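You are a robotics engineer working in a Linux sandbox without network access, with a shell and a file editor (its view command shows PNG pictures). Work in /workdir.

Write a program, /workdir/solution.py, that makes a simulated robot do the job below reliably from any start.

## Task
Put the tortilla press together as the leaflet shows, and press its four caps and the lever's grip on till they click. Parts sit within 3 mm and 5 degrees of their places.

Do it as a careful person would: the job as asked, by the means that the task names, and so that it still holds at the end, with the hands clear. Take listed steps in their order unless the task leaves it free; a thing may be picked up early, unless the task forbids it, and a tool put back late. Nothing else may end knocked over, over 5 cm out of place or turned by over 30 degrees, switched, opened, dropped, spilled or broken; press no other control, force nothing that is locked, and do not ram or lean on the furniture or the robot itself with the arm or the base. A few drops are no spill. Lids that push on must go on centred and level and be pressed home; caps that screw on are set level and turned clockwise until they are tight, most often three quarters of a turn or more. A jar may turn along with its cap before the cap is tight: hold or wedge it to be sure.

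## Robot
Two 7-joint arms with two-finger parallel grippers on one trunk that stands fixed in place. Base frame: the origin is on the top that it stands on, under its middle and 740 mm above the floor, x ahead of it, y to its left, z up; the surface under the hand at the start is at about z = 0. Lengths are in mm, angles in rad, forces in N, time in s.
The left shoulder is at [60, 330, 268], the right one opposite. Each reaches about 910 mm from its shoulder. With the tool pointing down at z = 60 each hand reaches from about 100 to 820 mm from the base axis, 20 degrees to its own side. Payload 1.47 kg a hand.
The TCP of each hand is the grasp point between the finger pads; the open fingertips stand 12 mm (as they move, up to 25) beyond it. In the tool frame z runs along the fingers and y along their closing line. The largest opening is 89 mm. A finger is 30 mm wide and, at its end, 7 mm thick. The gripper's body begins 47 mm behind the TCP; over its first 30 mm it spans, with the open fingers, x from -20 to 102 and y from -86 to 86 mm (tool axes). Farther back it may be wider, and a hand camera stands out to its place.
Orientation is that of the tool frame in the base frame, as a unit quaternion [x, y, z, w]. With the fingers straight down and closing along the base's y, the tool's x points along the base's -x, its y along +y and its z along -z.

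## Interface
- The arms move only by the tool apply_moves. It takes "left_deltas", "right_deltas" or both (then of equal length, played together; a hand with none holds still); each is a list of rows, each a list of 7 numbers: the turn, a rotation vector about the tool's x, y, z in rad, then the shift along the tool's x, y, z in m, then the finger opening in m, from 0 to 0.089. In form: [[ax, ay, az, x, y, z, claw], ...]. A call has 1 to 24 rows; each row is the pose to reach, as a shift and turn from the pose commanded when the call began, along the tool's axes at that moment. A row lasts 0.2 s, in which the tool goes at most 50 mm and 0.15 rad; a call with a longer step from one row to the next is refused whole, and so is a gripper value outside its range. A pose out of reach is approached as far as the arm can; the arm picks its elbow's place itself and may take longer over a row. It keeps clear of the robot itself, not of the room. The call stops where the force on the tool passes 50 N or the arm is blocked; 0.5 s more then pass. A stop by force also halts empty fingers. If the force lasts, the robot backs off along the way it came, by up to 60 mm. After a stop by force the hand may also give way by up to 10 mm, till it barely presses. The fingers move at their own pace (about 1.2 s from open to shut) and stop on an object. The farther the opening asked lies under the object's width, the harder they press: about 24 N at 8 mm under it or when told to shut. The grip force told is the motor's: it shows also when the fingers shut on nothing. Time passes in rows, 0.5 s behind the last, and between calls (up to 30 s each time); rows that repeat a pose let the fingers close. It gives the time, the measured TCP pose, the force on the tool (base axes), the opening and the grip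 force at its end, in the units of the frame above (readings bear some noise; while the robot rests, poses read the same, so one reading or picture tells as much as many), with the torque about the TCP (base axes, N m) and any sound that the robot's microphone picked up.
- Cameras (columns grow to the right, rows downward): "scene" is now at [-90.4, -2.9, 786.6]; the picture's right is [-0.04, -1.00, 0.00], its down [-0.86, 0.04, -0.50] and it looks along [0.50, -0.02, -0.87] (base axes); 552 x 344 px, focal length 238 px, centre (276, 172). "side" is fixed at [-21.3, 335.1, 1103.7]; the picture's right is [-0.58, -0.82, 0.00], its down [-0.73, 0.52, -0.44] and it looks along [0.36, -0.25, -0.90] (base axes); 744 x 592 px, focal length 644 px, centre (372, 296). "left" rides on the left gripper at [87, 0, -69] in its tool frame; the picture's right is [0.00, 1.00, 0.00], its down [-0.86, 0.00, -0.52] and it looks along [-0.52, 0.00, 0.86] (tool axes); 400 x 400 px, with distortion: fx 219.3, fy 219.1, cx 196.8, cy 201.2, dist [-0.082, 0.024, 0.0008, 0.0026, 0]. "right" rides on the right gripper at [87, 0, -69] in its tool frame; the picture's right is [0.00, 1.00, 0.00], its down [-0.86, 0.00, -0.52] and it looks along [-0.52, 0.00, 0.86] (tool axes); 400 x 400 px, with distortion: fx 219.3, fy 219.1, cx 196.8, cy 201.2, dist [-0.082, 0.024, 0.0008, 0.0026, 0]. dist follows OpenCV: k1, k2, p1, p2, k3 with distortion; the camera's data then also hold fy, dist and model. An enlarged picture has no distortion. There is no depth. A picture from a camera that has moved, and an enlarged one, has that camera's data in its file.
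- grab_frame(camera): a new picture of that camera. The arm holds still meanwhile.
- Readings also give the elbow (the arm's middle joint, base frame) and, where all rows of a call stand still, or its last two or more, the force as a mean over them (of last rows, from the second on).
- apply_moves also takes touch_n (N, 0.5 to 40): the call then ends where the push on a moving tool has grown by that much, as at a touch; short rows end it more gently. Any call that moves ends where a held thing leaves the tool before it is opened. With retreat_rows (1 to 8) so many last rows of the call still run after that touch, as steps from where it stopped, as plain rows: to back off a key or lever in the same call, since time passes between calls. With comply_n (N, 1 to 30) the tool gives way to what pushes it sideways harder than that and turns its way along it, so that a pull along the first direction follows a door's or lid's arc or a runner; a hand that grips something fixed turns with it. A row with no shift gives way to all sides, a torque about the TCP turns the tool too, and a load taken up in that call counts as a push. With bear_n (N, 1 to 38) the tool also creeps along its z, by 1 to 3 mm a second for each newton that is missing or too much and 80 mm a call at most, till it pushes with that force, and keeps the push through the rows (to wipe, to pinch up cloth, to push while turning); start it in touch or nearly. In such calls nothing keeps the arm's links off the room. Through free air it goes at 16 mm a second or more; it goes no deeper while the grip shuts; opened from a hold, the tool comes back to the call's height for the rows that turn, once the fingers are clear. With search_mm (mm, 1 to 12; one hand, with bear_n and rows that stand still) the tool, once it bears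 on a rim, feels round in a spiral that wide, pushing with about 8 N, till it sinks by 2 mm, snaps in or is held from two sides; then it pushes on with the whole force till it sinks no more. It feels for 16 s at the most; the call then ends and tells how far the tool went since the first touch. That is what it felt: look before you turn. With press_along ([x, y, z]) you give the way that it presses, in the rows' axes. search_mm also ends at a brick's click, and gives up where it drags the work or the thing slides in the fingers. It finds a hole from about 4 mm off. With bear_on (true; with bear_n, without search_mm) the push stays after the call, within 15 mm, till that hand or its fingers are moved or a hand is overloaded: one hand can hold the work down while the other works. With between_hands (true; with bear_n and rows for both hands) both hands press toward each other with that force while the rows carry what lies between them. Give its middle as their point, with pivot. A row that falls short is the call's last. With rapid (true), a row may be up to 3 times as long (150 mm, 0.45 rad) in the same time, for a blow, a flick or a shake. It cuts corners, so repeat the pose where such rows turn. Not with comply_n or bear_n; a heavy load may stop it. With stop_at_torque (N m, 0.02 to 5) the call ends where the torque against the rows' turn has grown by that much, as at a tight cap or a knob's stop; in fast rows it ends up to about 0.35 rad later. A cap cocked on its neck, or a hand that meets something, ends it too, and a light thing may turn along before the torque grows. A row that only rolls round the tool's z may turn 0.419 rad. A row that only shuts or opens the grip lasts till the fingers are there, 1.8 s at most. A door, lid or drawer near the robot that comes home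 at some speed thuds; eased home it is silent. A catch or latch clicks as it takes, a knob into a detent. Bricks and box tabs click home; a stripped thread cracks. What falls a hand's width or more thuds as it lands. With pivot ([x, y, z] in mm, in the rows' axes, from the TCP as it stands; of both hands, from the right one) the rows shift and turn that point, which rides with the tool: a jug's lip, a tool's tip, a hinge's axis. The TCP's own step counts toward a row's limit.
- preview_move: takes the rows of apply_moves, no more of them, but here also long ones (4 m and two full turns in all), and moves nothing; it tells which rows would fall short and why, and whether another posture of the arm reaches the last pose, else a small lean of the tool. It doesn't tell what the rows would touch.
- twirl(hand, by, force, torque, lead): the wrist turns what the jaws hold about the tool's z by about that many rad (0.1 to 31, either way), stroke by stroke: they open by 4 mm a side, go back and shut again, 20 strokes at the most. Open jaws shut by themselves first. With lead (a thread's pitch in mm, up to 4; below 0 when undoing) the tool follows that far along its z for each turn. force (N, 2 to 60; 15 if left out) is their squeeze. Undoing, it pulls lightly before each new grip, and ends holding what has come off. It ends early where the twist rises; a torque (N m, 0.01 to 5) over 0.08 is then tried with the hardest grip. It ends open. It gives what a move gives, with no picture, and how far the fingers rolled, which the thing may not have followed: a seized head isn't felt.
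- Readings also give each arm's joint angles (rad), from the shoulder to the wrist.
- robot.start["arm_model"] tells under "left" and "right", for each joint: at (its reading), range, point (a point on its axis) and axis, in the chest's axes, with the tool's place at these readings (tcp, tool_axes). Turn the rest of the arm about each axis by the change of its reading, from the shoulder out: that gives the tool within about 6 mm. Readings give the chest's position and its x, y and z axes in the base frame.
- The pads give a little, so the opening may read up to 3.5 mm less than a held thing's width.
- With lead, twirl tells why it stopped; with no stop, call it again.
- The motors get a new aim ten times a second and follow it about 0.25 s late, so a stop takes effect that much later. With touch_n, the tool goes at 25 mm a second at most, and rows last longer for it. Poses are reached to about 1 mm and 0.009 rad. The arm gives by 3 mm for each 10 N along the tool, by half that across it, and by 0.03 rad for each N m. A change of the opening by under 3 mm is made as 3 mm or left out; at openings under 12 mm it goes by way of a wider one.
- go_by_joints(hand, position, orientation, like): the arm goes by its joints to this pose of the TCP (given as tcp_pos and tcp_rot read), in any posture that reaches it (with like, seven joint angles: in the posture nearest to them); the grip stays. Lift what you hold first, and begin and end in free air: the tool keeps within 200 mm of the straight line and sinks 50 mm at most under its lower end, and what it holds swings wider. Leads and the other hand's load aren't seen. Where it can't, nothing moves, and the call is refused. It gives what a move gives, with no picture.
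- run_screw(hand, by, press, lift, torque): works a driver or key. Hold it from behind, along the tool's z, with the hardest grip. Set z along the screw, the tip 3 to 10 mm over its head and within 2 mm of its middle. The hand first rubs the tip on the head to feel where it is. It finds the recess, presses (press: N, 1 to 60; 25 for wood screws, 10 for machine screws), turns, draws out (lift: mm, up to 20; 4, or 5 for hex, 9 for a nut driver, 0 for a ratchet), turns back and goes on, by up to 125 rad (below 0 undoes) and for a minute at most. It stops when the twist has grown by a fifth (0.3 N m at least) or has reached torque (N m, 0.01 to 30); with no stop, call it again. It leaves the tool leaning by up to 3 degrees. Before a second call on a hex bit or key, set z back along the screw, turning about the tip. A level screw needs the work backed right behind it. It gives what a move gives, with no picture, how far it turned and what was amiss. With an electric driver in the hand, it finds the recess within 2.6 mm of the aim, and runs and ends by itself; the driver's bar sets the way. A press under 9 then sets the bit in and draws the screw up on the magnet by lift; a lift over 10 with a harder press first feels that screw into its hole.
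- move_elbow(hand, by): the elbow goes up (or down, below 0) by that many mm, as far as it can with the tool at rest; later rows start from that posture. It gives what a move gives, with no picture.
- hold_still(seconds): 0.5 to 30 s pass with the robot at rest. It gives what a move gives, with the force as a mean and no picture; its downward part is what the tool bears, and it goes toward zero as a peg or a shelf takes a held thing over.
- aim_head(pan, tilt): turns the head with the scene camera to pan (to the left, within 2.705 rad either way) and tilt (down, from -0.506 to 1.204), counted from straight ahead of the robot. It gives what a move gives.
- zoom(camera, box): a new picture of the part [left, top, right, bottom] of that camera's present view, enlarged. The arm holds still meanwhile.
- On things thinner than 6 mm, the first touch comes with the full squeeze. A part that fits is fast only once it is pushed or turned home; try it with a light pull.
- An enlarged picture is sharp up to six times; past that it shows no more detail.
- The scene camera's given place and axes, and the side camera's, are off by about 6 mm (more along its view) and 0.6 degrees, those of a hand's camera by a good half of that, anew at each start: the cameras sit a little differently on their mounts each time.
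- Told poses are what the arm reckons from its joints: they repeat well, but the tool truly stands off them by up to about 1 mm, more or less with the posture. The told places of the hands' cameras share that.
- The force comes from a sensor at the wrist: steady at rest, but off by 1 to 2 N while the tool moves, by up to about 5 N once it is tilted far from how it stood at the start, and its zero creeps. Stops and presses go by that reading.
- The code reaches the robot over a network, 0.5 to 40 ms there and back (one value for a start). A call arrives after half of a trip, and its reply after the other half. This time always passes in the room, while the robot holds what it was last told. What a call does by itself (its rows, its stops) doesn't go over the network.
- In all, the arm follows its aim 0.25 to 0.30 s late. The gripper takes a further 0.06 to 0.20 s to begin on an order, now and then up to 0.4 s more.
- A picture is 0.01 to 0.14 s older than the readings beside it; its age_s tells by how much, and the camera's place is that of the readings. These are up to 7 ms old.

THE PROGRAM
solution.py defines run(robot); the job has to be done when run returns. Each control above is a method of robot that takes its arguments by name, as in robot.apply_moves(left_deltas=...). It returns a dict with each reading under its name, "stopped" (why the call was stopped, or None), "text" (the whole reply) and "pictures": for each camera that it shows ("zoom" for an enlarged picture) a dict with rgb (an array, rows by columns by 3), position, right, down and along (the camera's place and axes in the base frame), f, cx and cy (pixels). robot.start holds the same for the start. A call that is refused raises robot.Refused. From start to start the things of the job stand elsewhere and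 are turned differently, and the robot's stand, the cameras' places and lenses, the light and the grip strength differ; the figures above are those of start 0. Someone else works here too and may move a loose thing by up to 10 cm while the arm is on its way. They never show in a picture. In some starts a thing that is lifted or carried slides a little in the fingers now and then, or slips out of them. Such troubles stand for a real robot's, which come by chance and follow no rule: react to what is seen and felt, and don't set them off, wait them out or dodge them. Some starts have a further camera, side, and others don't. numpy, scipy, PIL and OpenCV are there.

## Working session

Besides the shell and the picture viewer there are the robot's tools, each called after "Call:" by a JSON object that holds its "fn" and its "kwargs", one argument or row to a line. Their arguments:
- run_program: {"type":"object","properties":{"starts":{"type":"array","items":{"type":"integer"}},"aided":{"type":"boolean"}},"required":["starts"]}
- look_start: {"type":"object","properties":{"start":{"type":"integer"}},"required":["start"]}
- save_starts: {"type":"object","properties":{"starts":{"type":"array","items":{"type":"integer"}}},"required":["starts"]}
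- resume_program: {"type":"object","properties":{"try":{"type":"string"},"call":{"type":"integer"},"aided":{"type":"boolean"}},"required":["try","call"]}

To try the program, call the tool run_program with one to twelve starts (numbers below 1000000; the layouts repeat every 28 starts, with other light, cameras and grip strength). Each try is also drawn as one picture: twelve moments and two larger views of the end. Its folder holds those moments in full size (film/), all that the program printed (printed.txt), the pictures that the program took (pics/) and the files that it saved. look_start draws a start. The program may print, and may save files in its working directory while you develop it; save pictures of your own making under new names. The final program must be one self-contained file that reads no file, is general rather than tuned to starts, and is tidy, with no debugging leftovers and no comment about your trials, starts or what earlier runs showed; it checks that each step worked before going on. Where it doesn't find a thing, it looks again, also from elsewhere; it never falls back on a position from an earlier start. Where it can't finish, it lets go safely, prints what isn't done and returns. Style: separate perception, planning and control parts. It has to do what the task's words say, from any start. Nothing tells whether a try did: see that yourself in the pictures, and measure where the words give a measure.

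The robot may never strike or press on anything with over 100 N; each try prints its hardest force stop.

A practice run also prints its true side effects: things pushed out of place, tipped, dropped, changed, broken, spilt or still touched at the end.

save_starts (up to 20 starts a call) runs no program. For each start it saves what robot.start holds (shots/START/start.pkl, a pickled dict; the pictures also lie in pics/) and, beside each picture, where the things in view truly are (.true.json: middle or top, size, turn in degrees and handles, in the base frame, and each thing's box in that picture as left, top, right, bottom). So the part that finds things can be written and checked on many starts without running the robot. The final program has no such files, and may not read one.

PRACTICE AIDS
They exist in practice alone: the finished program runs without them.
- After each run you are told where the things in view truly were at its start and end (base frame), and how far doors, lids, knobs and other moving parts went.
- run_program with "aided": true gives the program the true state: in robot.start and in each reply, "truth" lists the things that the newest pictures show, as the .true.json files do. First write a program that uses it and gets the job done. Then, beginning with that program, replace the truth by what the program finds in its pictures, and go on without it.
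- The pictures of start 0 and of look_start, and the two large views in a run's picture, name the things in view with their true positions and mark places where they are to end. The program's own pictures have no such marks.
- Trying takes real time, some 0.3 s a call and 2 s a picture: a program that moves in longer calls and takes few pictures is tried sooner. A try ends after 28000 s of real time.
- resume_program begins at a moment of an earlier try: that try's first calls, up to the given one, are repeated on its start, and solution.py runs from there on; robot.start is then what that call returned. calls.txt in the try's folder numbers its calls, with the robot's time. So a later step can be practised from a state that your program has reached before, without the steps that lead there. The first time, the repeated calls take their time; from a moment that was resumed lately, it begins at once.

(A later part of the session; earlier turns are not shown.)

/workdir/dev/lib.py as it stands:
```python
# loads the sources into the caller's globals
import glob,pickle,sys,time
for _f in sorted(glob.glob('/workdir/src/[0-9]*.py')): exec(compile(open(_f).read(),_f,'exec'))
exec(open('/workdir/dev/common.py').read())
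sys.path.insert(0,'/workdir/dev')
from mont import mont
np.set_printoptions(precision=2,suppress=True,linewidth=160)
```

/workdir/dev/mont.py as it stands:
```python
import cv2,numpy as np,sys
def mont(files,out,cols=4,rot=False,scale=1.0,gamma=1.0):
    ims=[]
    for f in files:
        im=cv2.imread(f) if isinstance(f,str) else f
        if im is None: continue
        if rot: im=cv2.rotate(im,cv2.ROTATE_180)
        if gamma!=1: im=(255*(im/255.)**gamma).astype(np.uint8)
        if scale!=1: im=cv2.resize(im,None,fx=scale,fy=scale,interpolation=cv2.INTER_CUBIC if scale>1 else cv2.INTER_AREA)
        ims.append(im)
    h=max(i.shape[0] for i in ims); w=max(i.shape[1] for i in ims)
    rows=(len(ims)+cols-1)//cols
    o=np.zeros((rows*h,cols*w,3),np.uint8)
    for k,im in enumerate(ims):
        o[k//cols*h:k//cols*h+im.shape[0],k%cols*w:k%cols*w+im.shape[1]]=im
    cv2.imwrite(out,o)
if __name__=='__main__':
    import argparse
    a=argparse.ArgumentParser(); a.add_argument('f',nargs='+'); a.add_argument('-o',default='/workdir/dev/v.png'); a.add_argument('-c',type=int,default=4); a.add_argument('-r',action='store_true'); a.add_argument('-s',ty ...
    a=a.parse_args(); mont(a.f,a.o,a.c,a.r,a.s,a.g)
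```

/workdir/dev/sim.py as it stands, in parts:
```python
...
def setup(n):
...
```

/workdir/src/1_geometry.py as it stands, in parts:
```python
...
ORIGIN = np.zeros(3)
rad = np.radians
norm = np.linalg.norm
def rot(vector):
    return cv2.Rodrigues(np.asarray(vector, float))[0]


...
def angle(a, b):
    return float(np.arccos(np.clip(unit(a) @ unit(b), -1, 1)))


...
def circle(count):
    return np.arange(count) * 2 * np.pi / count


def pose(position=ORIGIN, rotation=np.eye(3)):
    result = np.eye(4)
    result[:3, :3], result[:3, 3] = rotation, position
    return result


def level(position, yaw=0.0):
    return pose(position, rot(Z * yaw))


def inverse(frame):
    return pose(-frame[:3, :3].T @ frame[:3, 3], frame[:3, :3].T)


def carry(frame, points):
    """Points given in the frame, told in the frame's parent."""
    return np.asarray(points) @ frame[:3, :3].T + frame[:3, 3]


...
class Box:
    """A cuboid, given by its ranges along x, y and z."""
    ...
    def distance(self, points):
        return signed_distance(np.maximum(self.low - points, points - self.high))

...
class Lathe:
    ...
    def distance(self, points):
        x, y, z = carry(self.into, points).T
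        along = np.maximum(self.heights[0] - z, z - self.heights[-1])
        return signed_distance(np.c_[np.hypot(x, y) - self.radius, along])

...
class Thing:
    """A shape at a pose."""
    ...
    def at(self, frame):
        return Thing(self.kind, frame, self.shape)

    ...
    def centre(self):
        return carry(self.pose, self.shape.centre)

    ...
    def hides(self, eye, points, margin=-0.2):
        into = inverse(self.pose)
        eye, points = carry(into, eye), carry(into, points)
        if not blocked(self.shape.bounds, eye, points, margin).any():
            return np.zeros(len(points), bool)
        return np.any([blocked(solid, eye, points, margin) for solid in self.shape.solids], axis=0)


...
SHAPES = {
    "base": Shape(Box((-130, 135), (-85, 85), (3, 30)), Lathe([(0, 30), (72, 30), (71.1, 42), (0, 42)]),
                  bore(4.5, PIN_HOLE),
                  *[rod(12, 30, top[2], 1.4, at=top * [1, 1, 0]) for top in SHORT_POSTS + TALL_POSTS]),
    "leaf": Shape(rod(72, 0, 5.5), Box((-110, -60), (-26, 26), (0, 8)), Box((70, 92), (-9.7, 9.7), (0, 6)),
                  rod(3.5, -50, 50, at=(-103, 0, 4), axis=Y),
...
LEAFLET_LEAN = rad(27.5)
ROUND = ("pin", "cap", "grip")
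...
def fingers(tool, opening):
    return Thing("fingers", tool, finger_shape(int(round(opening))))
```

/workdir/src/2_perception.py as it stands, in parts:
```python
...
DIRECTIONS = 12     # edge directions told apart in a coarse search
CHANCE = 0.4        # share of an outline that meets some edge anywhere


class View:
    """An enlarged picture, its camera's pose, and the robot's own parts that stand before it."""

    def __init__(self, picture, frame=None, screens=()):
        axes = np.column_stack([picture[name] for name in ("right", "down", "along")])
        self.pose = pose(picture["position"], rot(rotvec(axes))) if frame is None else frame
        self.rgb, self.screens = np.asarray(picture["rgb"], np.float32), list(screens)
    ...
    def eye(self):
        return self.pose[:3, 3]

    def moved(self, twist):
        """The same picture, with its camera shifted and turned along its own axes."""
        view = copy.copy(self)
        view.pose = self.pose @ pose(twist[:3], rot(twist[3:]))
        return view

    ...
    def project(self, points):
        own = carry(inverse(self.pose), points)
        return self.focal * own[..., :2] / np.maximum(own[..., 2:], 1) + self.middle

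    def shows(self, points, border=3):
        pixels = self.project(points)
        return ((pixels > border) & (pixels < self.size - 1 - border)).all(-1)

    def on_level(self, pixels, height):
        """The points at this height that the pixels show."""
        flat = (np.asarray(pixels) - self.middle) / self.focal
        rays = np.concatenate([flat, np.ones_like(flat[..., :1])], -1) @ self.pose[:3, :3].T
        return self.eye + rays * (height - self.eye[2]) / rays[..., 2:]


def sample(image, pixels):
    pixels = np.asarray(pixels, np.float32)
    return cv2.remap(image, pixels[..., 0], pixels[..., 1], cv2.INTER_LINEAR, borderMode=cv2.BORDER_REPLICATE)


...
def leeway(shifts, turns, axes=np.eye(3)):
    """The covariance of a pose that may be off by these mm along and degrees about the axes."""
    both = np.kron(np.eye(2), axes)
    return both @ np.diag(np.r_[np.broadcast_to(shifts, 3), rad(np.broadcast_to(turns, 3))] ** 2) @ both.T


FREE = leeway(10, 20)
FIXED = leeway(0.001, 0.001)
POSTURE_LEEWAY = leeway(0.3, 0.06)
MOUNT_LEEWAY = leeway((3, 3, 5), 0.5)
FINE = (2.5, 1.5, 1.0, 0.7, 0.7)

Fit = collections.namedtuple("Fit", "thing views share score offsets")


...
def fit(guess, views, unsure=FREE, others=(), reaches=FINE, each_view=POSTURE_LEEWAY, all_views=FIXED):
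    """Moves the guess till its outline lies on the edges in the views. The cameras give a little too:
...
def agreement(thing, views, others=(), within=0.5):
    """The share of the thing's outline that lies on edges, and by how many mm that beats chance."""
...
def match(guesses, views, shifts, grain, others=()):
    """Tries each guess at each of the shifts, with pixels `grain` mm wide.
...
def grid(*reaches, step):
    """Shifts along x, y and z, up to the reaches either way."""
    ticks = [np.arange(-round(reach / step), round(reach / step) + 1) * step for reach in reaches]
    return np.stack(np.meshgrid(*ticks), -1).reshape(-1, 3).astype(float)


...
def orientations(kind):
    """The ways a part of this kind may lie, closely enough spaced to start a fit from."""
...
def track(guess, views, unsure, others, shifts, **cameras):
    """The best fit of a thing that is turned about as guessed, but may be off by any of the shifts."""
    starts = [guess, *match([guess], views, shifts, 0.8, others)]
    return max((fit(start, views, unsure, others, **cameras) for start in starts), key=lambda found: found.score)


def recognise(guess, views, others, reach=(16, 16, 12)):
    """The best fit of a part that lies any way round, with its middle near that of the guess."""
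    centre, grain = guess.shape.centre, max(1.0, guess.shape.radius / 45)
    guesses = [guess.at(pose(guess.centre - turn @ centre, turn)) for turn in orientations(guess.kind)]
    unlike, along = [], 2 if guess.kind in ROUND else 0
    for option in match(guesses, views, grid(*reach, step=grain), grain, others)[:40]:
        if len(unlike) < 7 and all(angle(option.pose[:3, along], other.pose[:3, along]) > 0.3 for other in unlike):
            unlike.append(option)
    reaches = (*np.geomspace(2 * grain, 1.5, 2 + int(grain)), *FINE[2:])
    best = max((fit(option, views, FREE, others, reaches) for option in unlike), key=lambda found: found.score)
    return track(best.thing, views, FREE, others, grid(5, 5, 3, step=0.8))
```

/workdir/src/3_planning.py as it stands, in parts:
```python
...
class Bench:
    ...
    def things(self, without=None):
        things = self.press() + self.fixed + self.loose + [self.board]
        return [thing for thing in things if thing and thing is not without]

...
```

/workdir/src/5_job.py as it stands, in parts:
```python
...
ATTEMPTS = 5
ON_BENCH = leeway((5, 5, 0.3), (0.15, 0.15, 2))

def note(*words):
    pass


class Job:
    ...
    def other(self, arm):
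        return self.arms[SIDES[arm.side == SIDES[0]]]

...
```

Call:
{"fn": "run_program", "kwargs": {
  "starts": [56,30,34,37,40,42,43,44,45,47,53,55],
  "aided": true
}}

```text
start 56: the program ran to its end; ended at 38 s after 29 calls; force stops 0; side effects: none; picture: runs/013_start56/film.png
truly, at the start (base frame, mm): press base middle [411.0, -41.0, 61.0], turned 5.0 degrees; thickness pin middle [188.0, -326.0, 14.0], turned -86.0 degrees; press leaf middle [383.0, 218.0, 31.0], turned 0.0 degrees; wear block middle [311.0, -346.0, 11.0], turned -164.0 degrees; press lever middle [369.0, -220.0, 36.0], turned 0.0 degrees; post cap middle [171.0, -214.0, 7.0], turned -81.0 degrees; post cap middle [202.0, -149.0, 19.0], turned -109.0 degrees; post cap middle [173.0, -62.0, 7.0], turned 99.0 degrees; post cap middle [169.0, 59.0, 7.0], turned 119.0 degrees; lever grip middle [385.0, -386.0, 18.0], turned -17.0 degrees; press board middle [352.0, -8.0, 14.0], turned -90.0 degrees; leaflet middle [631.0, 336.0, 133.0], turned -90.0 degrees
truly, at the end (base frame, mm): press base middle [411.0, -41.0, 61.0], turned 5.0 degrees; thickness pin middle [188.0, -326.0, 14.0], turned -86.0 degrees; press leaf middle [383.0, 218.0, 31.0], turned 0.0 degrees; wear block middle [311.0, -346.0, 11.0], turned -164.0 degrees; press lever middle [369.0, -220.0, 36.0], turned 0.0 degrees; post cap middle [171.0, -214.0, 7.0], turned -81.0 degrees; post cap middle [202.0, -149.0, 19.0], turned -109.0 degrees; post cap middle [173.0, -62.0, 7.0], turned 99.0 degrees; post cap middle [169.0, 59.0, 7.0], turned 119.0 degrees; lever grip middle [385.0, -386.0, 18.0], turned -17.0 degrees; press board middle [352.0, -8.0, 14.0], turned -90.0 degrees

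start 30: the program ran to its end; ended at 43 s after 29 calls; force stops 0; side effects: none; picture: runs/013_start30/film.png
truly, at the start (base frame, mm): press base middle [322.0, 30.0, 61.0], turned -90.0 degrees; thickness pin middle [82.0, -83.0, 8.0], turned -70.0 degrees; press leaf middle [333.0, 268.0, 31.0], turned 0.0 degrees; wear block middle [349.0, -310.0, 11.0], turned 177.0 degrees; press lever middle [319.0, -170.0, 36.0], turned 0.0 degrees; post cap middle [90.0, -105.0, 7.0], turned 174.0 degrees; post cap middle [98.0, 38.0, 7.0], turned -39.0 degrees; post cap middle [195.0, 40.0, 19.0], turned -26.0 degrees; post cap middle [254.0, -269.0, 14.0], turned -21.0 degrees; lever grip middle [405.0, -248.0, 30.0], turned -5.0 degrees; leaflet middle [572.0, 332.0, 133.0], turned -90.0 degrees; press board middle [302.0, 42.0, 14.0], turned -90.0 degrees
truly, at the end (base frame, mm): press base middle [322.0, 30.0, 61.0], turned -90.0 degrees; thickness pin middle [82.0, -83.0, 8.0], turned -70.0 degrees; press leaf middle [333.0, 268.0, 31.0], turned 0.0 degrees; wear block middle [349.0, -310.0, 11.0], turned 177.0 degrees; press lever middle [319.0, -170.0, 36.0], turned 0.0 degrees; post cap middle [90.0, -105.0, 7.0], turned 174.0 degrees; post cap middle [98.0, 38.0, 7.0], turned -39.0 degrees; post cap middle [195.0, 40.0, 19.0], turned -26.0 degrees; post cap middle [254.0, -269.0, 14.0], turned -21.0 degrees; lever grip middle [405.0, -248.0, 30.0], turned -5.0 degrees

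start 34: the program ran to its end; ended at 42 s after 29 calls; force stops 0; side effects: none; picture: runs/013_start34/film.png
truly, at the start (base frame, mm): press base middle [372.0, -71.0, 61.0], turned -90.0 degrees; thickness pin middle [180.0, -314.0, 15.0], turned 168.0 degrees; press leaf middle [383.0, 168.0, 31.0], turned 0.0 degrees; wear block middle [332.0, -338.0, 23.0], turned 0.0 degrees; press lever middle [369.0, -270.0, 36.0], turned 0.0 degrees; post cap middle [155.0, -135.0, 7.0], turned 22.0 degrees; post cap middle [162.0, -30.0, 7.0], turned 162.0 degrees; post cap middle [132.0, -235.0, 7.0], turned 8.0 degrees; post cap middle [157.0, 98.0, 7.0], turned 131.0 degrees; lever grip middle [536.0, -1.0, 16.0], turned 99.0 degrees; press board middle [352.0, -58.0, 14.0], turned -90.0 degrees; leaflet middle [630.0, 285.0, 133.0], turned -88.0 degrees
truly, at the end (base frame, mm): press base middle [372.0, -71.0, 61.0], turned -90.0 degrees; thickness pin middle [180.0, -314.0, 15.0], turned 168.0 degrees; press leaf middle [383.0, 168.0, 31.0], turned 0.0 degrees; wear block middle [332.0, -338.0, 23.0], turned 0.0 degrees; press lever middle [369.0, -270.0, 36.0], turned 0.0 degrees; post cap middle [155.0, -135.0, 7.0], turned 22.0 degrees; post cap middle [162.0, -30.0, 7.0], turned 162.0 degrees; post cap middle [132.0, -235.0, 7.0], turned 8.0 degrees; post cap middle [157.0, 98.0, 7.0], turned 131.0 degrees; lever grip middle [536.0, -1.0, 16.0], turned 99.0 degrees; press board middle [352.0, -58.0, 14.0], turned -90.0 degrees

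start 37: the program ran to its end; ended at 41 s after 29 calls; force stops 0; side effects: none; picture: runs/013_start37/film.png
truly, at the start (base frame, mm): press base middle [365.0, -54.0, 61.0], turned -90.0 degrees; thickness pin middle [257.0, -348.0, 14.0], turned -36.0 degrees; press leaf middle [377.0, 185.0, 31.0], turned 0.0 degrees; wear block middle [444.0, -361.0, 19.0], turned -104.0 degrees; press lever middle [361.0, -253.0, 36.0], turned 0.0 degrees; post cap middle [210.0, -15.0, 19.0], turned 143.0 degrees; post cap middle [139.0, -4.0, 7.0], turned -17.0 degrees; post cap middle [133.0, -62.0, 7.0], turned 13.0 degrees; post cap middle [239.0, -80.0, 19.0], turned -14.0 degrees; lever grip middle [544.0, -119.0, 15.0], turned -92.0 degrees; leaflet middle [629.0, 237.0, 133.0], turned -92.0 degrees; press board middle [345.0, -41.0, 14.0], turned -90.0 degrees
truly, at the end (base frame, mm): press base middle [365.0, -54.0, 61.0], turned -90.0 degrees; thickness pin middle [257.0, -348.0, 14.0], turned -36.0 degrees; press leaf middle [377.0, 185.0, 31.0], turned 0.0 degrees; wear block middle [444.0, -361.0, 19.0], turned -104.0 degrees; press lever middle [361.0, -253.0, 36.0], turned 0.0 degrees; post cap middle [210.0, -15.0, 19.0], turned 143.0 degrees; post cap middle [139.0, -4.0, 7.0], turned -17.0 degrees; post cap middle [133.0, -62.0, 7.0], turned 13.0 degrees; post cap middle [239.0, -80.0, 19.0], turned -14.0 degrees; lever grip middle [544.0, -119.0, 15.0], turned -92.0 degrees; press board middle [345.0, -41.0, 14.0], turned -90.0 degrees

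start 40: the program ran to its end; ended at 44 s after 26 calls; force stops 0; side effects: none; picture: runs/013_start40/film.png
truly, at the start (base frame, mm): press base middle [372.0, 80.0, 61.0], turned -90.0 degrees; thickness pin middle [204.0, -220.0, 8.0], turned -40.0 degrees; press leaf middle [383.0, 318.0, 31.0], turned 0.0 degrees; wear block middle [323.0, -241.0, 11.0], turned -166.0 degrees; press lever middle [369.0, -120.0, 36.0], turned 0.0 degrees; post cap middle [147.0, -134.0, 7.0], turned -25.0 degrees; post cap middle [202.0, 165.0, 19.0], turned 167.0 degrees; post cap middle [154.0, -13.0, 7.0], turned 81.0 degrees; post cap middle [171.0, 230.0, 7.0], turned 118.0 degrees; lever grip middle [403.0, -248.0, 16.0], turned -4.0 degrees; leaflet middle [632.0, 311.0, 133.0], turned -90.0 degrees; press board middle [352.0, 92.0, 14.0], turned -90.0 degrees
truly, at the end (base frame, mm): press base middle [372.0, 80.0, 61.0], turned -90.0 degrees; thickness pin middle [204.0, -220.0, 8.0], turned -40.0 degrees; press leaf middle [383.0, 318.0, 31.0], turned 0.0 degrees; wear block middle [323.0, -241.0, 11.0], turned -166.0 degrees; press lever middle [369.0, -120.0, 36.0], turned 0.0 degrees; post cap middle [147.0, -134.0, 7.0], turned -25.0 degrees; post cap middle [202.0, 165.0, 19.0], turned 167.0 degrees; post cap middle [154.0, -13.0, 7.0], turned 81.0 degrees; post cap middle [171.0, 230.0, 7.0], turned 118.0 degrees; lever grip middle [403.0, -248.0, 16.0], turned -4.0 degrees
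right 190 -330 the right camera cannot get at the patch

start 42: the program ran to its end; ended at 42 s after 26 calls; force stops 0; side effects: none; picture: runs/013_start42/film.png
truly, at the start (base frame, mm): press base middle [423.0, 47.0, 61.0], turned 169.0 degrees; thickness pin middle [298.0, -227.0, 14.0], turned -78.0 degrees; press leaf middle [383.0, 318.0, 31.0], turned 0.0 degrees; wear block middle [475.0, -270.0, 11.0], turned -68.0 degrees; press lever middle [369.0, -120.0, 36.0], turned 0.0 degrees; post cap middle [206.0, 99.0, 19.0], turned 103.0 degrees; post cap middle [218.0, 278.0, 19.0], turned 109.0 degrees; post cap middle [137.0, -215.0, 7.0], turned -46.0 degrees; post cap middle [181.0, -145.0, 14.0], turned 169.0 degrees; lever grip middle [378.0, -248.0, 16.0], turned 179.0 degrees; press board middle [352.0, 92.0, 14.0], turned -90.0 degrees; leaflet middle [622.0, 382.0, 133.0], turned -90.0 degrees
truly, at the end (base frame, mm): press base middle [423.0, 47.0, 61.0], turned 169.0 degrees; thickness pin middle [298.0, -227.0, 14.0], turned -78.0 degrees; press leaf middle [383.0, 318.0, 31.0], turned 0.0 degrees; wear block middle [475.0, -270.0, 11.0], turned -68.0 degrees; press lever middle [369.0, -120.0, 36.0], turned 0.0 degrees; post cap middle [206.0, 99.0, 19.0], turned 103.0 degrees; post cap middle [218.0, 278.0, 19.0], turned 109.0 degrees; post cap middle [137.0, -215.0, 7.0], turned -46.0 degrees; post cap middle [181.0, -145.0, 14.0], turned 169.0 degrees; lever grip middle [378.0, -248.0, 16.0], turned 179.0 degrees
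right 190 -330 the right camera cannot get at the patch

start 43: the program ran to its end; ended at 42 s after 29 calls; force stops 0; side effects: none; picture: runs/013_start43/film.png
truly, at the start (base frame, mm): press base middle [372.0, 30.0, 61.0], turned -90.0 degrees; thickness pin middle [216.0, -176.0, 26.0], turned -122.0 degrees; press leaf middle [383.0, 268.0, 31.0], turned 0.0 degrees; wear block middle [424.0, -250.0, 23.0], turned 173.0 degrees; press lever middle [369.0, -170.0, 36.0], turned 0.0 degrees; post cap middle [147.0, 52.0, 7.0], turned 146.0 degrees; post cap middle [145.0, -96.0, 7.0], turned 59.0 degrees; post cap middle [168.0, -182.0, 7.0], turned -11.0 degrees; post cap middle [133.0, -254.0, 7.0], turned -12.0 degrees; lever grip middle [498.0, -23.0, 30.0], turned -140.0 degrees; press board middle [352.0, 42.0, 14.0], turned -90.0 degrees
truly, at the end (base frame, mm): press base middle [372.0, 30.0, 61.0], turned -90.0 degrees; thickness pin middle [216.0, -176.0, 26.0], turned -122.0 degrees; press leaf middle [383.0, 268.0, 31.0], turned 0.0 degrees; wear block middle [424.0, -250.0, 23.0], turned 173.0 degrees; press lever middle [369.0, -170.0, 36.0], turned 0.0 degrees; post cap middle [147.0, 52.0, 7.0], turned 146.0 degrees; post cap middle [145.0, -96.0, 7.0], turned 59.0 degrees; post cap middle [168.0, -182.0, 7.0], turned -11.0 degrees; post cap middle [133.0, -254.0, 7.0], turned -12.0 degrees; lever grip middle [498.0, -23.0, 30.0], turned -140.0 degrees

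start 44: the program ran to its end; ended at 43 s after 29 calls; force stops 0; side effects: none; picture: runs/013_start44/film.png
truly, at the start (base frame, mm): press base middle [369.0, -17.0, 61.0], turned -89.0 degrees; thickness pin middle [145.0, -226.0, 14.0], turned 135.0 degrees; press leaf middle [377.0, 222.0, 31.0], turned 1.0 degrees; wear block middle [540.0, -108.0, 11.0], turned -81.0 degrees; press lever middle [368.0, -217.0, 36.0], turned 1.0 degrees; post cap middle [211.0, 29.0, 19.0], turned -69.0 degrees; post cap middle [179.0, -61.0, 14.0], turned 85.0 degrees; post cap middle [251.0, -123.0, 19.0], turned -169.0 degrees; post cap middle [236.0, 209.0, 19.0], turned 179.0 degrees; lever grip middle [316.0, -387.0, 18.0], turned -105.0 degrees; leaflet middle [622.0, 282.0, 133.0], turned -90.0 degrees; press board middle [349.0, -5.0, 14.0], turned -89.0 degrees
truly, at the end (base frame, mm): press base middle [369.0, -17.0, 61.0], turned -89.0 degrees; thickness pin middle [145.0, -226.0, 14.0], turned 135.0 degrees; press leaf middle [377.0, 222.0, 31.0], turned 1.0 degrees; wear block middle [540.0, -108.0, 11.0], turned -81.0 degrees; press lever middle [368.0, -217.0, 36.0], turned 1.0 degrees; post cap middle [211.0, 29.0, 19.0], turned -69.0 degrees; post cap middle [179.0, -61.0, 14.0], turned 85.0 degrees; post cap middle [251.0, -123.0, 19.0], turned -169.0 degrees; post cap middle [236.0, 209.0, 19.0], turned 179.0 degrees; lever grip middle [316.0, -387.0, 18.0], turned -105.0 degrees

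start 45: the program ran to its end; ended at 37 s after 26 calls; force stops 0; side effects: none; picture: runs/013_start45/film.png
truly, at the start (base frame, mm): press base middle [321.0, 89.0, 61.0], turned -90.0 degrees; thickness pin middle [96.0, -39.0, 14.0], turned -129.0 degrees; press leaf middle [332.0, 327.0, 31.0], turned 0.0 degrees; wear block middle [451.0, 70.0, 23.0], turned -82.0 degrees; press lever middle [318.0, -111.0, 36.0], turned 0.0 degrees; post cap middle [97.0, 55.0, 7.0], turned -37.0 degrees; post cap middle [178.0, 327.0, 19.0], turned 137.0 degrees; post cap middle [128.0, -180.0, 13.0], turned 52.0 degrees; post cap middle [166.0, 51.0, 19.0], turned -32.0 degrees; lever grip middle [293.0, -250.0, 18.0], turned 27.0 degrees; leaflet middle [572.0, 382.0, 133.0], turned -90.0 degrees; press board middle [301.0, 101.0, 14.0], turned -90.0 degrees
truly, at the end (base frame, mm): press base middle [321.0, 89.0, 61.0], turned -90.0 degrees; thickness pin middle [96.0, -39.0, 14.0], turned -129.0 degrees; press leaf middle [332.0, 327.0, 31.0], turned 0.0 degrees; wear block middle [451.0, 70.0, 23.0], turned -82.0 degrees; press lever middle [318.0, -111.0, 36.0], turned 0.0 degrees; post cap middle [97.0, 55.0, 7.0], turned -37.0 degrees; post cap middle [178.0, 327.0, 19.0], turned 137.0 degrees; post cap middle [128.0, -180.0, 13.0], turned 52.0 degrees; post cap middle [166.0, 51.0, 19.0], turned -32.0 degrees; lever grip middle [293.0, -250.0, 18.0], turned 27.0 degrees
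right 190 -330 the right camera cannot get at the patch

start 47: the program ran to its end; ended at 43 s after 29 calls; force stops 0; side effects: none; picture: runs/013_start47/film.png
truly, at the start (base frame, mm): press base middle [372.0, -20.0, 61.0], turned -90.0 degrees; thickness pin middle [214.0, -352.0, 14.0], turned 25.0 degrees; press leaf middle [383.0, 218.0, 31.0], turned 0.0 degrees; wear block middle [410.0, -372.0, 11.0], turned 62.0 degrees; press lever middle [369.0, -220.0, 36.0], turned 0.0 degrees; post cap middle [157.0, -35.0, 7.0], turned 100.0 degrees; post cap middle [174.0, -100.0, 7.0], turned 156.0 degrees; post cap middle [150.0, 155.0, 7.0], turned 167.0 degrees; post cap middle [141.0, 102.0, 7.0], turned -162.0 degrees; lever grip middle [490.0, -341.0, 16.0], turned -176.0 degrees; leaflet middle [622.0, 282.0, 133.0], turned -90.0 degrees; press board middle [352.0, -8.0, 14.0], turned -90.0 degrees
truly, at the end (base frame, mm): press base middle [372.0, -20.0, 61.0], turned -90.0 degrees; thickness pin middle [214.0, -352.0, 14.0], turned 25.0 degrees; press leaf middle [383.0, 218.0, 31.0], turned 0.0 degrees; wear block middle [410.0, -372.0, 11.0], turned 62.0 degrees; press lever middle [369.0, -220.0, 36.0], turned 0.0 degrees; post cap middle [157.0, -35.0, 7.0], turned 100.0 degrees; post cap middle [174.0, -100.0, 7.0], turned 156.0 degrees; post cap middle [150.0, 155.0, 7.0], turned 167.0 degrees; post cap middle [141.0, 102.0, 7.0], turned -162.0 degrees; lever grip middle [490.0, -341.0, 16.0], turned -176.0 degrees; press board middle [352.0, -8.0, 14.0], turned -90.0 degrees

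start 53: the program ran to its end; ended at 39 s after 29 calls; force stops 0; side effects: none; picture: runs/013_start53/film.png
truly, at the start (base frame, mm): press base middle [372.0, -20.0, 61.0], turned -90.0 degrees; thickness pin middle [283.0, -366.0, 14.0], turned 45.0 degrees; press leaf middle [383.0, 218.0, 31.0], turned 0.0 degrees; wear block middle [486.0, -371.0, 11.0], turned 37.0 degrees; press lever middle [369.0, -220.0, 36.0], turned 0.0 degrees; post cap middle [153.0, 101.0, 7.0], turned 164.0 degrees; post cap middle [157.0, -242.0, 7.0], turned -88.0 degrees; post cap middle [132.0, 7.0, 7.0], turned -141.0 degrees; post cap middle [227.0, -375.0, 7.0], turned -78.0 degrees; lever grip middle [399.0, -368.0, 18.0], turned -20.0 degrees; press board middle [352.0, -8.0, 14.0], turned -90.0 degrees; leaflet middle [632.0, 276.0, 133.0], turned -90.0 degrees
truly, at the end (base frame, mm): press base middle [372.0, -20.0, 61.0], turned -90.0 degrees; thickness pin middle [283.0, -366.0, 14.0], turned 45.0 degrees; press leaf middle [383.0, 218.0, 31.0], turned 0.0 degrees; wear block middle [486.0, -371.0, 11.0], turned 37.0 degrees; press lever middle [369.0, -220.0, 36.0], turned 0.0 degrees; post cap middle [153.0, 101.0, 7.0], turned 164.0 degrees; post cap middle [157.0, -242.0, 7.0], turned -88.0 degrees; post cap middle [132.0, 7.0, 7.0], turned -141.0 degrees; post cap middle [227.0, -375.0, 7.0], turned -78.0 degrees; lever grip middle [399.0, -368.0, 18.0], turned -20.0 degrees

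start 55: the program ran to its end; ended at 43 s after 29 calls; force stops 0; side effects: none; picture: runs/013_start55/film.png
truly, at the start (base frame, mm): press base middle [372.0, -20.0, 61.0], turned -90.0 degrees; thickness pin middle [159.0, -74.0, 14.0], turned -80.0 degrees; press leaf middle [383.0, 218.0, 31.0], turned 0.0 degrees; wear block middle [346.0, -378.0, 11.0], turned 75.0 degrees; press lever middle [369.0, -220.0, 36.0], turned 0.0 degrees; post cap middle [150.0, -123.0, 7.0], turned -74.0 degrees; post cap middle [229.0, -97.0, 19.0], turned 111.0 degrees; post cap middle [159.0, 125.0, 7.0], turned -116.0 degrees; post cap middle [183.0, -266.0, 14.0], turned 125.0 degrees; lever grip middle [458.0, -307.0, 30.0], turned -73.0 degrees; press board middle [352.0, -8.0, 14.0], turned -90.0 degrees; leaflet middle [635.0, 193.0, 133.0], turned -90.0 degrees
truly, at the end (base frame, mm): press base middle [372.0, -20.0, 61.0], turned -90.0 degrees; thickness pin middle [159.0, -74.0, 14.0], turned -80.0 degrees; press leaf middle [383.0, 218.0, 31.0], turned 0.0 degrees; wear block middle [346.0, -378.0, 11.0], turned 75.0 degrees; press lever middle [369.0, -220.0, 36.0], turned 0.0 degrees; post cap middle [150.0, -123.0, 7.0], turned -74.0 degrees; post cap middle [229.0, -97.0, 19.0], turned 111.0 degrees; post cap middle [159.0, 125.0, 7.0], turned -116.0 degrees; post cap middle [183.0, -266.0, 14.0], turned 125.0 degrees; lever grip middle [458.0, -307.0, 30.0], turned -73.0 degrees
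```

```bash
cd /workdir; cat > dev/s2.py <<'E'
exec(open('/workdir/dev/lib.py').read())
def load(n):
    d=pickle.load(open(glob.glob(f'runs/01[234]_start{n}/survey.pkl')[-1],'rb'))
    return [View(t) for t in d['tiles']],[View(h['pic'],h['pose'],[fingers(h['tool'],89)]) for h in d['hands']],d
if __name__=='__main__':
  ims=[]
  for n in sys.argv[1:]:
    T,H,d=load(n)
    xs,ys=np.meshgrid(np.arange(620,20,-1.5),np.arange(520,-540,-1.5),indexing='ij'); P=np.dstack([xs,ys,0*xs+15])
    for V in (T,):
        out=np.zeros(xs.shape+(3,)); best=np.full(xs.shape,1e9)
        for v in V:
            px=v.project(P); c=np.abs(px/v.size-.5).max(-1); m=(c<.5)&(c<best); out[m]=sample(v.rgb,px)[m]; best[m]=c[m]
        ims.append(out[:,:,::-1])
  cv2.imwrite('dev/v.png',np.vstack([np.hstack(ims[i:i+2]) for i in range(0,len(ims),2)]))
E
python dev/s2.py 43 44 55 30 45 42
```

```text
[ WARN:0@2.619] global loadsave.cpp:1063 imwrite_ Unsupported depth image for selected encoder is fallbacked to CV_8U.
```

View /workdir/dev/v.png

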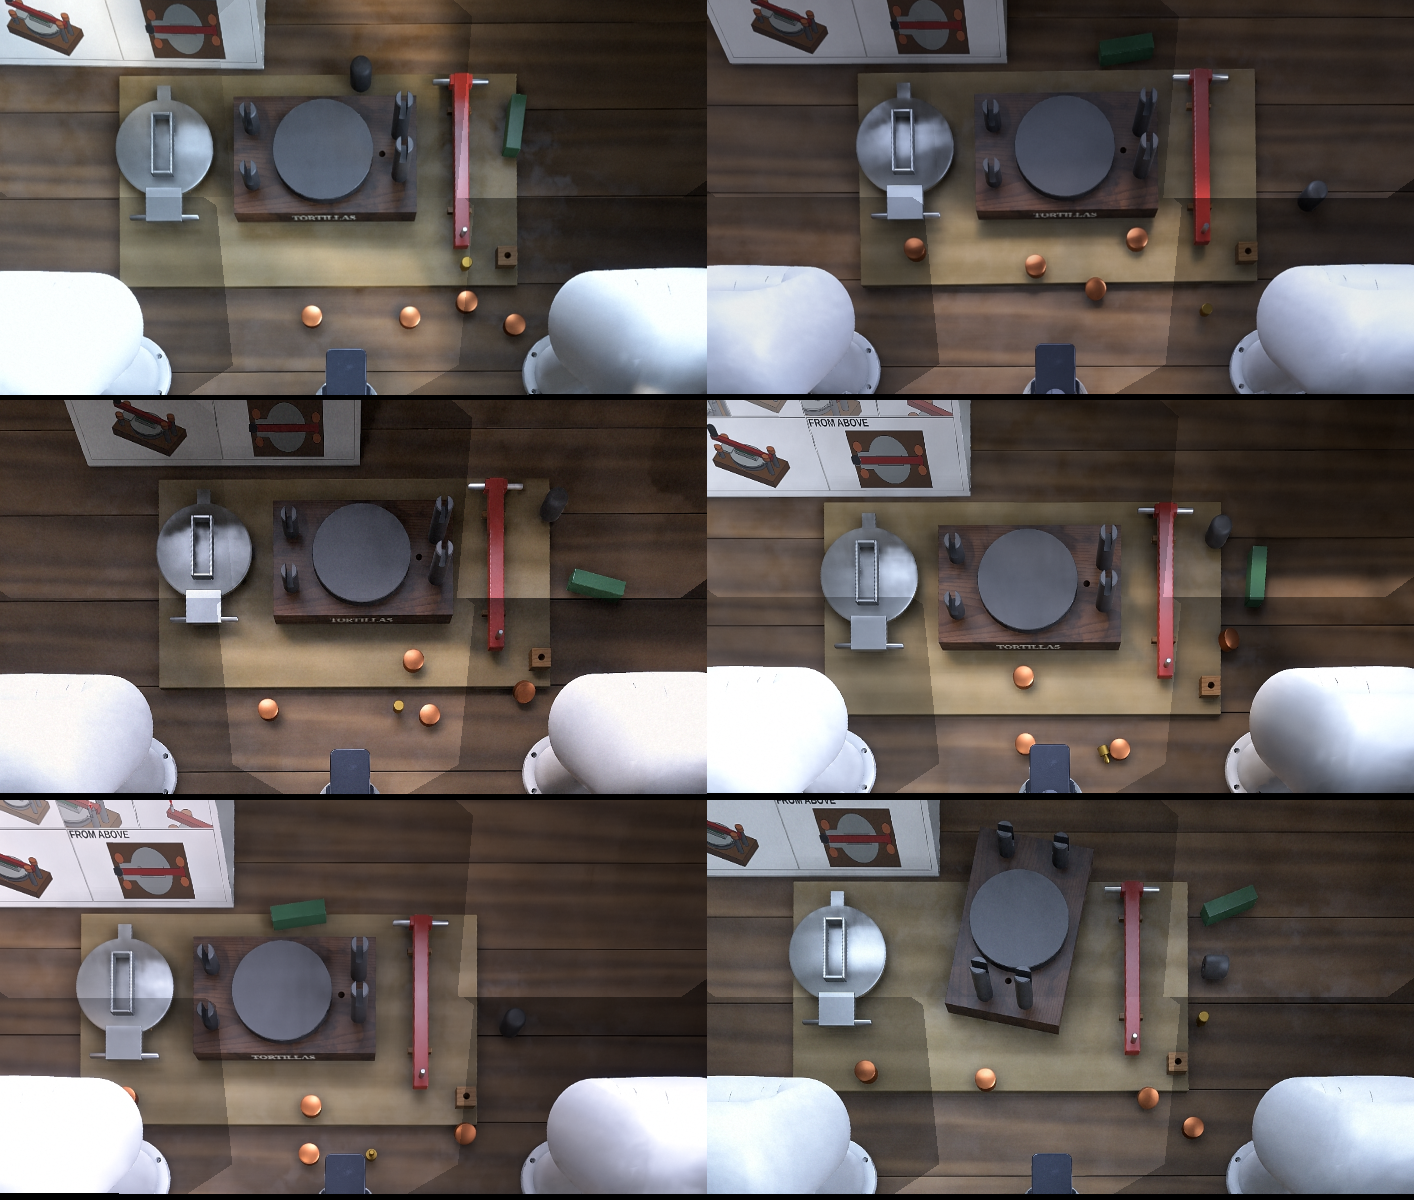

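```bash
cd /workdir; cat > dev/s3.py <<'E'
exec(open('/workdir/dev/s2.py').read().split("if __name__")[0]); 
exec(open('/workdir/dev/sim.py').read().split("if __name__")[0])
NS=[28,39,56,30,34,37,40,42,43,44,45,47,53,55]
rows=collections.defaultdict(list)
def feat(rgb):
    L=np.log(rgb+4); return np.stack([L[...,0]-L[...,1],L[...,1]-L[...,2],L.mean(-1)],-1)
for n in NS:
    T,H,d=load(n); job=setup(n%28); b=job.bench
    for V,tag in ((T,'head'),(H,'hand')):
      for v in V:
        vv=v
        if tag=='head': vv=fit(b.board,[v],FIXED,(),(12,8,5,3,2),each_view=leeway(5,.6)).views[0]
        for t in b.loose:
            if t.kind in('leaf','lever') or not v.shows(t.centre[None],20)[0]: continue
            if tag=='head' and t.centre[0]<225 and abs(t.centre[1])>280: continue
            r={'pin':5,'cap':11,'grip':11,'block':8}[t.kind]; G=grid(45,45,0,step=1.5); R=norm(G,axis=1); c=t.centre+[0,0,5]
            F=feat(sample(v.rgb,vv.project(c+G)[None])[0]); a=np.median(F[R<r],0); bg=np.median(F[(R>28)&(R<45)],0)
            rows[t.kind,tag].append(np.r_[a,a-bg])
        for name,P in (('wood',b.board.pose[:3,3]+[[-200,0,0],[0,-420,0],[0,400,0],[200,-250,0]]),('olive',b.board.pose[:3,3]+[[-145,0,12],[-140,250,12],[100,-270,12]])):
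            for p in P[v.shows(P,20)]: rows[name,tag].append(np.r_[np.median(feat(sample(v.rgb,vv.project(p+grid(9,9,0,step=1.5))[None])[0]),0),0,0,0])
for k in sorted(rows):
    A=np.array(rows[k]); print(k,len(A),' | '.join('%s %.2f %.2f %.2f'%(nm,*np.percentile(A[:,i],[4,50,96])) for i,nm in enumerate(('r','b','l','dr','db','dl')) if nm!='l'))
E
python dev/s3.py
```

```text
('block', 'hand') 16 r -0.50 -0.42 -0.28 | b 0.02 0.18 0.28 | dr -0.67 -0.56 -0.41 | db -0.05 0.03 0.13 | dl 0.06 0.25 0.63
('block', 'head') 21 r -0.50 -0.44 -0.34 | b 0.08 0.16 0.24 | dr -0.67 -0.58 -0.45 | db -0.02 0.04 0.08 | dl 0.06 0.24 0.58
('cap', 'hand') 55 r 0.40 0.47 0.53 | b 0.30 0.35 0.42 | dr 0.27 0.33 0.38 | db 0.11 0.22 0.29 | dl -0.50 0.08 0.38
('cap', 'head') 73 r 0.17 0.43 0.53 | b 0.12 0.31 0.37 | dr 0.01 0.29 0.38 | db -0.01 0.19 0.26 | dl -0.19 0.30 0.57
('grip', 'hand') 13 r -0.09 -0.04 0.05 | b -0.16 -0.10 -0.03 | dr -0.21 -0.18 -0.15 | db -0.32 -0.22 -0.19 | dl -0.28 -0.04 0.11
('grip', 'head') 16 r -0.08 -0.01 0.10 | b -0.15 -0.12 0.02 | dr -0.24 -0.19 -0.11 | db -0.33 -0.21 -0.11 | dl -0.23 -0.01 0.34
('olive', 'hand') 40 r 0.02 0.10 0.18 | b 0.12 0.19 0.27 | dr 0.00 0.00 0.00 | db 0.00 0.00 0.00 | dl 0.00 0.00 0.00
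('olive', 'head') 54 r 0.05 0.11 0.18 | b 0.11 0.16 0.23 | dr 0.00 0.00 0.00 | db 0.00 0.00 0.00 | dl 0.00 0.00 0.00
('pin', 'hand') 13 r 0.14 0.19 0.25 | b 0.42 0.62 0.73 | dr -0.02 0.03 0.09 | db 0.30 0.51 0.59 | dl -0.25 0.03 0.30
('pin', 'head') 15 r 0.12 0.20 0.39 | b 0.61 0.63 0.73 | dr 0.01 0.07 0.19 | db 0.47 0.52 0.61 | dl -0.68 0.20 0.58
('wood', 'hand') 72 r 0.10 0.18 0.25 | b 0.05 0.13 0.28 | dr 0.00 0.00 0.00 | db 0.00 0.00 0.00 | dl 0.00 0.00 0.00
('wood', 'head') 83 r 0.10 0.18 0.27 | b 0.04 0.12 0.27 | dr 0.00 0.00 0.00 | db 0.00 0.00 0.00 | dl 0.00 0.00 0.00
```

```bash
cd /workdir; cp -r src src_ctx2; python - <<'E'
import re
p='src/2_perception.py'; s=open(p).read()
i=s.index('def recognise(')
s=s[:i]+'''def recognise(guess, views, others, reach=(16, 16, 12), unsure=FREE, **cameras):
    """The best fit of a thing that lies any way round, with its middle near that of the guess."""
    centre, grain = guess.shape.centre, max(1.0, guess.shape.radius / 45)
    guesses = [guess.at(pose(guess.centre - turn @ centre, turn)) for turn in orientations(guess.kind)]
    unlike, along = [], 2 if guess.kind in ROUND else 0
    for option in match(guesses, views, grid(*reach, step=grain), grain, others)[:40]:
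        if len(unlike) < 7 and all(angle(option.pose[:3, along], other.pose[:3, along]) > 0.3 for other in unlike):
            unlike.append(option)
    best = best_of(fit(option, views, unsure, others, narrowing(2 * grain), **cameras) for option in unlike)
    return track(best.thing, views, unsure, others, grid(*np.minimum(reach, (5, 5, 3)), step=0.8), **cameras)


def search(kind, overview, views, frames, reach, **cameras):
    """The best fit of a large thing that lies level, within reach of any of the poses in one of the lists."""
    starts = [match([Thing(kind, frame) for frame in group], [overview], grid(reach, reach, 0, step=5), 5.0)[0]
              for group in frames if overview.shows(carry(group[0], SHAPES[kind].centre))]
    starts = sorted(starts, key=lambda start: -agreement(start, [overview], within=5)[1])[:3]
    if kind in ("board", "leaflet"):
        return best_of(fit(start, views, LEVEL, (), narrowing(14), **cameras) for start in starts)
    return best_of(recognise(start, seeing(views, start), (), (18, 18, 0), LEVEL, **cameras) for start in starts)


def seeing(views, thing):
    return [view for view in views if view.shows(thing.surface).mean() > 0.2]


def colour_spots(view, kind):
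    """The pixels at which the view shows a patch of this kind's size and colour, each with its plainness."""
    tint, radius = TINTS[kind]
    shrink = max(1.0, 2.0 * view.focal * -view.pose[2, 2] / view.eye[2])
    small = cv2.resize(view.rgb, None, fx=1 / shrink, fy=1 / shrink, interpolation=cv2.INTER_AREA)
    tints = -np.diff(np.log(cv2.GaussianBlur(small, (0, 0), 0.7) + 4), axis=2)
    wooden = norm(tints - WOOD_TINT, axis=2) < 0.2
    wood = np.median(tints[wooden], axis=0) if wooden.mean() > 0.1 else WOOD_TINT
    along, aside = ((tints - wood) @ np.array([tint, (-tint[1], tint[0])]).T / np.dot(tint, tint)).transpose(2, 0, 1)
    likeness = np.clip(2.5 * along - 0.8, 0, 1) * np.exp(-(aside / (0.45 * np.maximum(along, 0.7))) ** 4)
    plainness = cv2.GaussianBlur(likeness, (0, 0), radius / 3.5) - cv2.GaussianBlur(likeness, (0, 0), radius)
    peaks = (plainness == cv2.dilate(plainness, np.ones((radius | 1, radius | 1)))) & (plainness > 0.2)
    return [(plainness[row, column], (np.array([column, row]) + 0.5) * shrink - 0.5) for row, column in np.argwhere(peaks)]


def landing(view, pixel, things, height):
    """The first point on the pixel's ray that comes within this height of the bench or of a thing on it."""
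    points = np.array([view.on_level(pixel, level_) for level_ in np.arange(120, height - 1, -1.0)])
    under = points - height * Z
    inside = np.any([thing.distance(under) < 0 for thing in things] + [under[:, 2] <= 0], axis=0)
    return points[inside.argmax()]


def find_small(kind, count, views, things, screens):
    """Up to so many small parts of this kind that the views show besides the known things."""
    spots = [(plainness, view, pixel) for view in views for plainness, pixel in colour_spots(view, kind)]
    shape, found, tried = SHAPES[kind], [], 0
    for plainness, view, pixel in sorted(spots, key=lambda spot: -spot[0]):
        if len(found) >= count or tried >= count + 8:
            break
        place = landing(view, pixel, things, (shape.high[2] - shape.low[2]) / 2)
        alike = [thing for thing in things + found if thing.kind in (kind, *SAME_TINT.get(kind, ()))]
        if not ON_BENCH.distance(place[None])[0] < 0 or any(
                thing.hides(view.eye, place[None], 2)[0] for thing in alike + screens):
            continue
        tried += 1
        seen = recognise(Thing(kind, pose(place - shape.centre)), [view], things + screens, (12, 12, 0),
                         leeway((10, 10, 1), 20))
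        note("spot", plainness, seen)
        if seen.share > 0.45 and all(norm(seen.thing.centre - thing.centre) > 22 for thing in found):
            found.append(seen.thing)
    return found
'''
s=s.replace('''FREE = leeway(10, 20)
''','''FREE = leeway(10, 20)
LEVEL = leeway((15, 15, 0.5), (0.2, 0.2, 4))
''').replace('''FINE = (2.5, 1.5, 1.0, 0.7, 0.7)

Fit = collections.namedtuple("Fit", "thing views share score offsets")
''','''HEAD_LEEWAY = leeway((6, 6, 12), 0.6)
FINE = (2.5, 1.5, 1.0, 0.7, 0.7)

Fit = collections.namedtuple("Fit", "thing views share score offsets")


def narrowing(reach):
    """Reaches for a fit that starts this far off."""
    return (*np.geomspace(reach, 1.5, 2 + int(reach / 2)), *FINE[2:])


def best_of(fits):
    return max(fits, key=lambda found: found.score)
''').replace('''    return max((fit(start, views, unsure, others, **cameras) for start in starts), key=lambda found: found.score)''','''    return best_of(fit(start, views, unsure, others, **cameras) for start in starts)''')
s=s.replace('''CHANCE = 0.4        # share of an outline that meets some edge anywhere
''','''CHANCE = 0.4        # share of an outline that meets some edge anywhere

# A tint is the pair log(red / green), log(green / blue). The small parts' tints, less the wood's, and their radii:
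WOOD_TINT = np.array([0.15, 0.14])
TINTS = {"pin": ((0.05, 0.5), 9), "cap": ((0.3, 0.2), 15), "block": ((-0.57, 0.04), 24), "grip": ((-0.18, -0.22), 18)}
SAME_TINT = {"grip": ("base", "leaf", "lever", "leaflet"), "cap": ("lever", "leaflet"), "pin": ("leaflet",),
             "block": ("leaflet",)}
ON_BENCH = Box((20, 680), (-600, 600), (-1, 150))
''')
open(p,'w').write(s)
p='src/5_job.py'; s=open(p).read(); s=s.replace('ON_BENCH','ON_BOARD'); open(p,'w').write(s)
E
cat > dev/s4.py <<'E'
exec(open('/workdir/dev/s2.py').read().split("if __name__")[0]); 
exec(open('/workdir/dev/sim.py').read().split("if __name__")[0])
NS=list(map(int,sys.argv[1:])) or [28,39,56,30,34,37,40,42,43,44,45,47,53,55]
def places(xs,ys,z,yaws,lean=np.eye(3)): return [[level([x,y,z],yaw)@pose(ORIGIN,lean) for yaw in yaws] for x in xs for y in ys]
def yaw(t): return np.degrees(np.arctan2(t.pose[1,0],t.pose[0,0]))
for n in NS:
    T,H,d=load(n); job=setup(n%28); b=job.bench; W=View(d['whole']); t0=time.time(); out=[]
    f=search('board',W,T,places((270,330,390),range(-180,181,60),0,rad(np.arange(-6,7,2))),35,all_views=HEAD_LEEWAY,each_view=FIXED)
    off=f.offsets.mean(0); T=f.views; W=W.moved(off); board=f.thing; fix=b.board.pose@inverse(board.pose)
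    def rep(f,t): out.append('%s %.2f %s %.0f'%(t.kind[:5],f.share,(carry(fix,f.thing.centre)-t.centre).round().astype(int),yaw(f.thing)-yaw(t)))
    rep(f,b.board); things=[board]
    x,y,_=board.pose[:3,3]
    f=search('leaflet',W,[W],places((x+185,),np.arange(-300,500,40)+y,0,rad([-3,0,3]),rot(Y*LEAFLET_LEAN)),25,each_view=FIXED); rep(f,b.fixed[0]); things.append(f.thing)
    for kind,z in (('base',12),('leaf',22),('lever',20)):
        c=SHAPES[kind].centre*[1,1,0]
        fr=[[fr@pose(-c) for fr in g] for g in places((200,330,460),range(-390,391,130),z,circle(72))]
        f=search(kind,W,T,fr,70,each_view=FIXED); rep(f,b.base if kind=='base' else [t for t in b.loose if t.kind==kind][0]); things.append(f.thing)
    print(n,' | '.join(out),'%.0fs'%(time.time()-t0))
    pickle.dump(([(t.kind,t.pose) for t in things],off,fix),open(f'dev/big{n}.pkl','wb'))
E
(python dev/s4.py 28 39 56 30 34 37 40 > /tmp/a.txt 2>&1 &  python dev/s4.py 42 43 44 45 47 53 55 > /tmp/b.txt 2>&1; wait; cat /tmp/a.txt /tmp/b.txt)
```

```text
28 board 0.71 [0 0 0] -0 | leafl 0.29 [ 16 -15   0] -1 | base 0.62 [0 0 0] -0 | leaf 0.46 [0 1 0] -0 | lever 0.60 [ 1 -1  0] -0 44s
39 board 0.55 [0 0 0] -0 | leafl 0.27 [ 14 -35   0] 0 | base 0.62 [0 0 1] -0 | leaf 0.53 [-1  1  0] -0 | lever 0.56 [ 2 -1  0] -0 43s
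56 board 0.68 [0 0 0] 0 | leafl 0.43 [18  1  0] -0 | base 0.60 [0 0 0] -0 | leaf 0.46 [0 1 0] 0 | lever 0.62 [ 1 -1  0] 0 45s
30 board 0.61 [0 0 0] 0 | leafl 0.39 [ 12 -74   1] 2 | base 0.50 [  0 -75  -2] -0 | leaf 0.39 [ -1 -76   0] 0 | lever 0.38 [  0 -74   0] -0 47s
34 board 0.73 [0 0 0] -0 | leafl 0.18 [10 -2  1] 4 | base 0.63 [0 0 1] -0 | leaf 0.44 [0 1 0] -0 | lever 0.65 [ 1 -1  0] -0 48s
37 board 0.69 [0 0 0] -0 | leafl 0.34 [1 1 0] -1 | base 0.54 [0 1 0] -1 | leaf 0.47 [-1  1  0] -0 | lever 0.49 [ 2 -1  0] -0 53s
40 board 0.33 [0 0 0] 1 | leafl 0.37 [-8  9 -2] 4 | base 0.35 [-3  8  0] 1 | leaf 0.26 [-7  4 -2] 0 | lever 0.40 [0 3 1] 0 41s
42 board 0.32 [0 0 0] -0 | leafl 0.32 [ 4  5 -1] 1 | base 0.66 [-3  2  1] -0 | leaf 0.42 [-5  2 -1] 0 | lever 0.33 [0 0 1] 0 43s
43 board 0.36 [0 0 0] 1 | leafl 0.31 [-6  8 -2] 1 | base 0.47 [-3  6  0] 1 | leaf 0.32 [-6  3 -1] 0 | lever 0.45 [0 2 1] 1 42s
44 board 0.72 [0 0 0] -0 | leafl 0.48 [19  2  0] -0 | base 0.54 [0 0 1] -0 | leaf 0.44 [0 1 0] -0 | lever 0.57 [2 0 0] -0 45s
45 board 0.33 [0 0 0] 0 | leafl 0.48 [ 3  5 -2] 1 | base 0.50 [-3  5  1] 0 | leaf 0.33 [-5  2 -1] -0 | lever 0.32 [-2  4  1] -179 46s
47 board 0.55 [0 0 0] 1 | leafl 0.28 [ 17 -71   0] 0 | base 0.62 [  0 -71   0] 1 | leaf 0.48 [  1 -70  -1] 1 | lever 0.56 [  0 -71   1] 1 49s
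53 board 0.73 [0 0 0] -0 | leafl 0.36 [17  0  0] -1 | base 0.61 [0 0 1] -0 | leaf 0.47 [0 1 0] -0 | lever 0.58 [ 1 -1  0] -0 47s
Traceback (most recent call last):
  File "/workdir/dev/s4.py", line 13, in <module>
    f=search('leaflet',W,[W],places((x+185,),np.arange(-300,500,40)+y,0,rad([-3,0,3]),rot(Y*LEAFLET_LEAN)),25,each_view=FIXED); rep(f,b.fixed[0]); things.append(f.thing)
                                                                                                                                      ~~~~~~~^^^
IndexError: list index out of range
```

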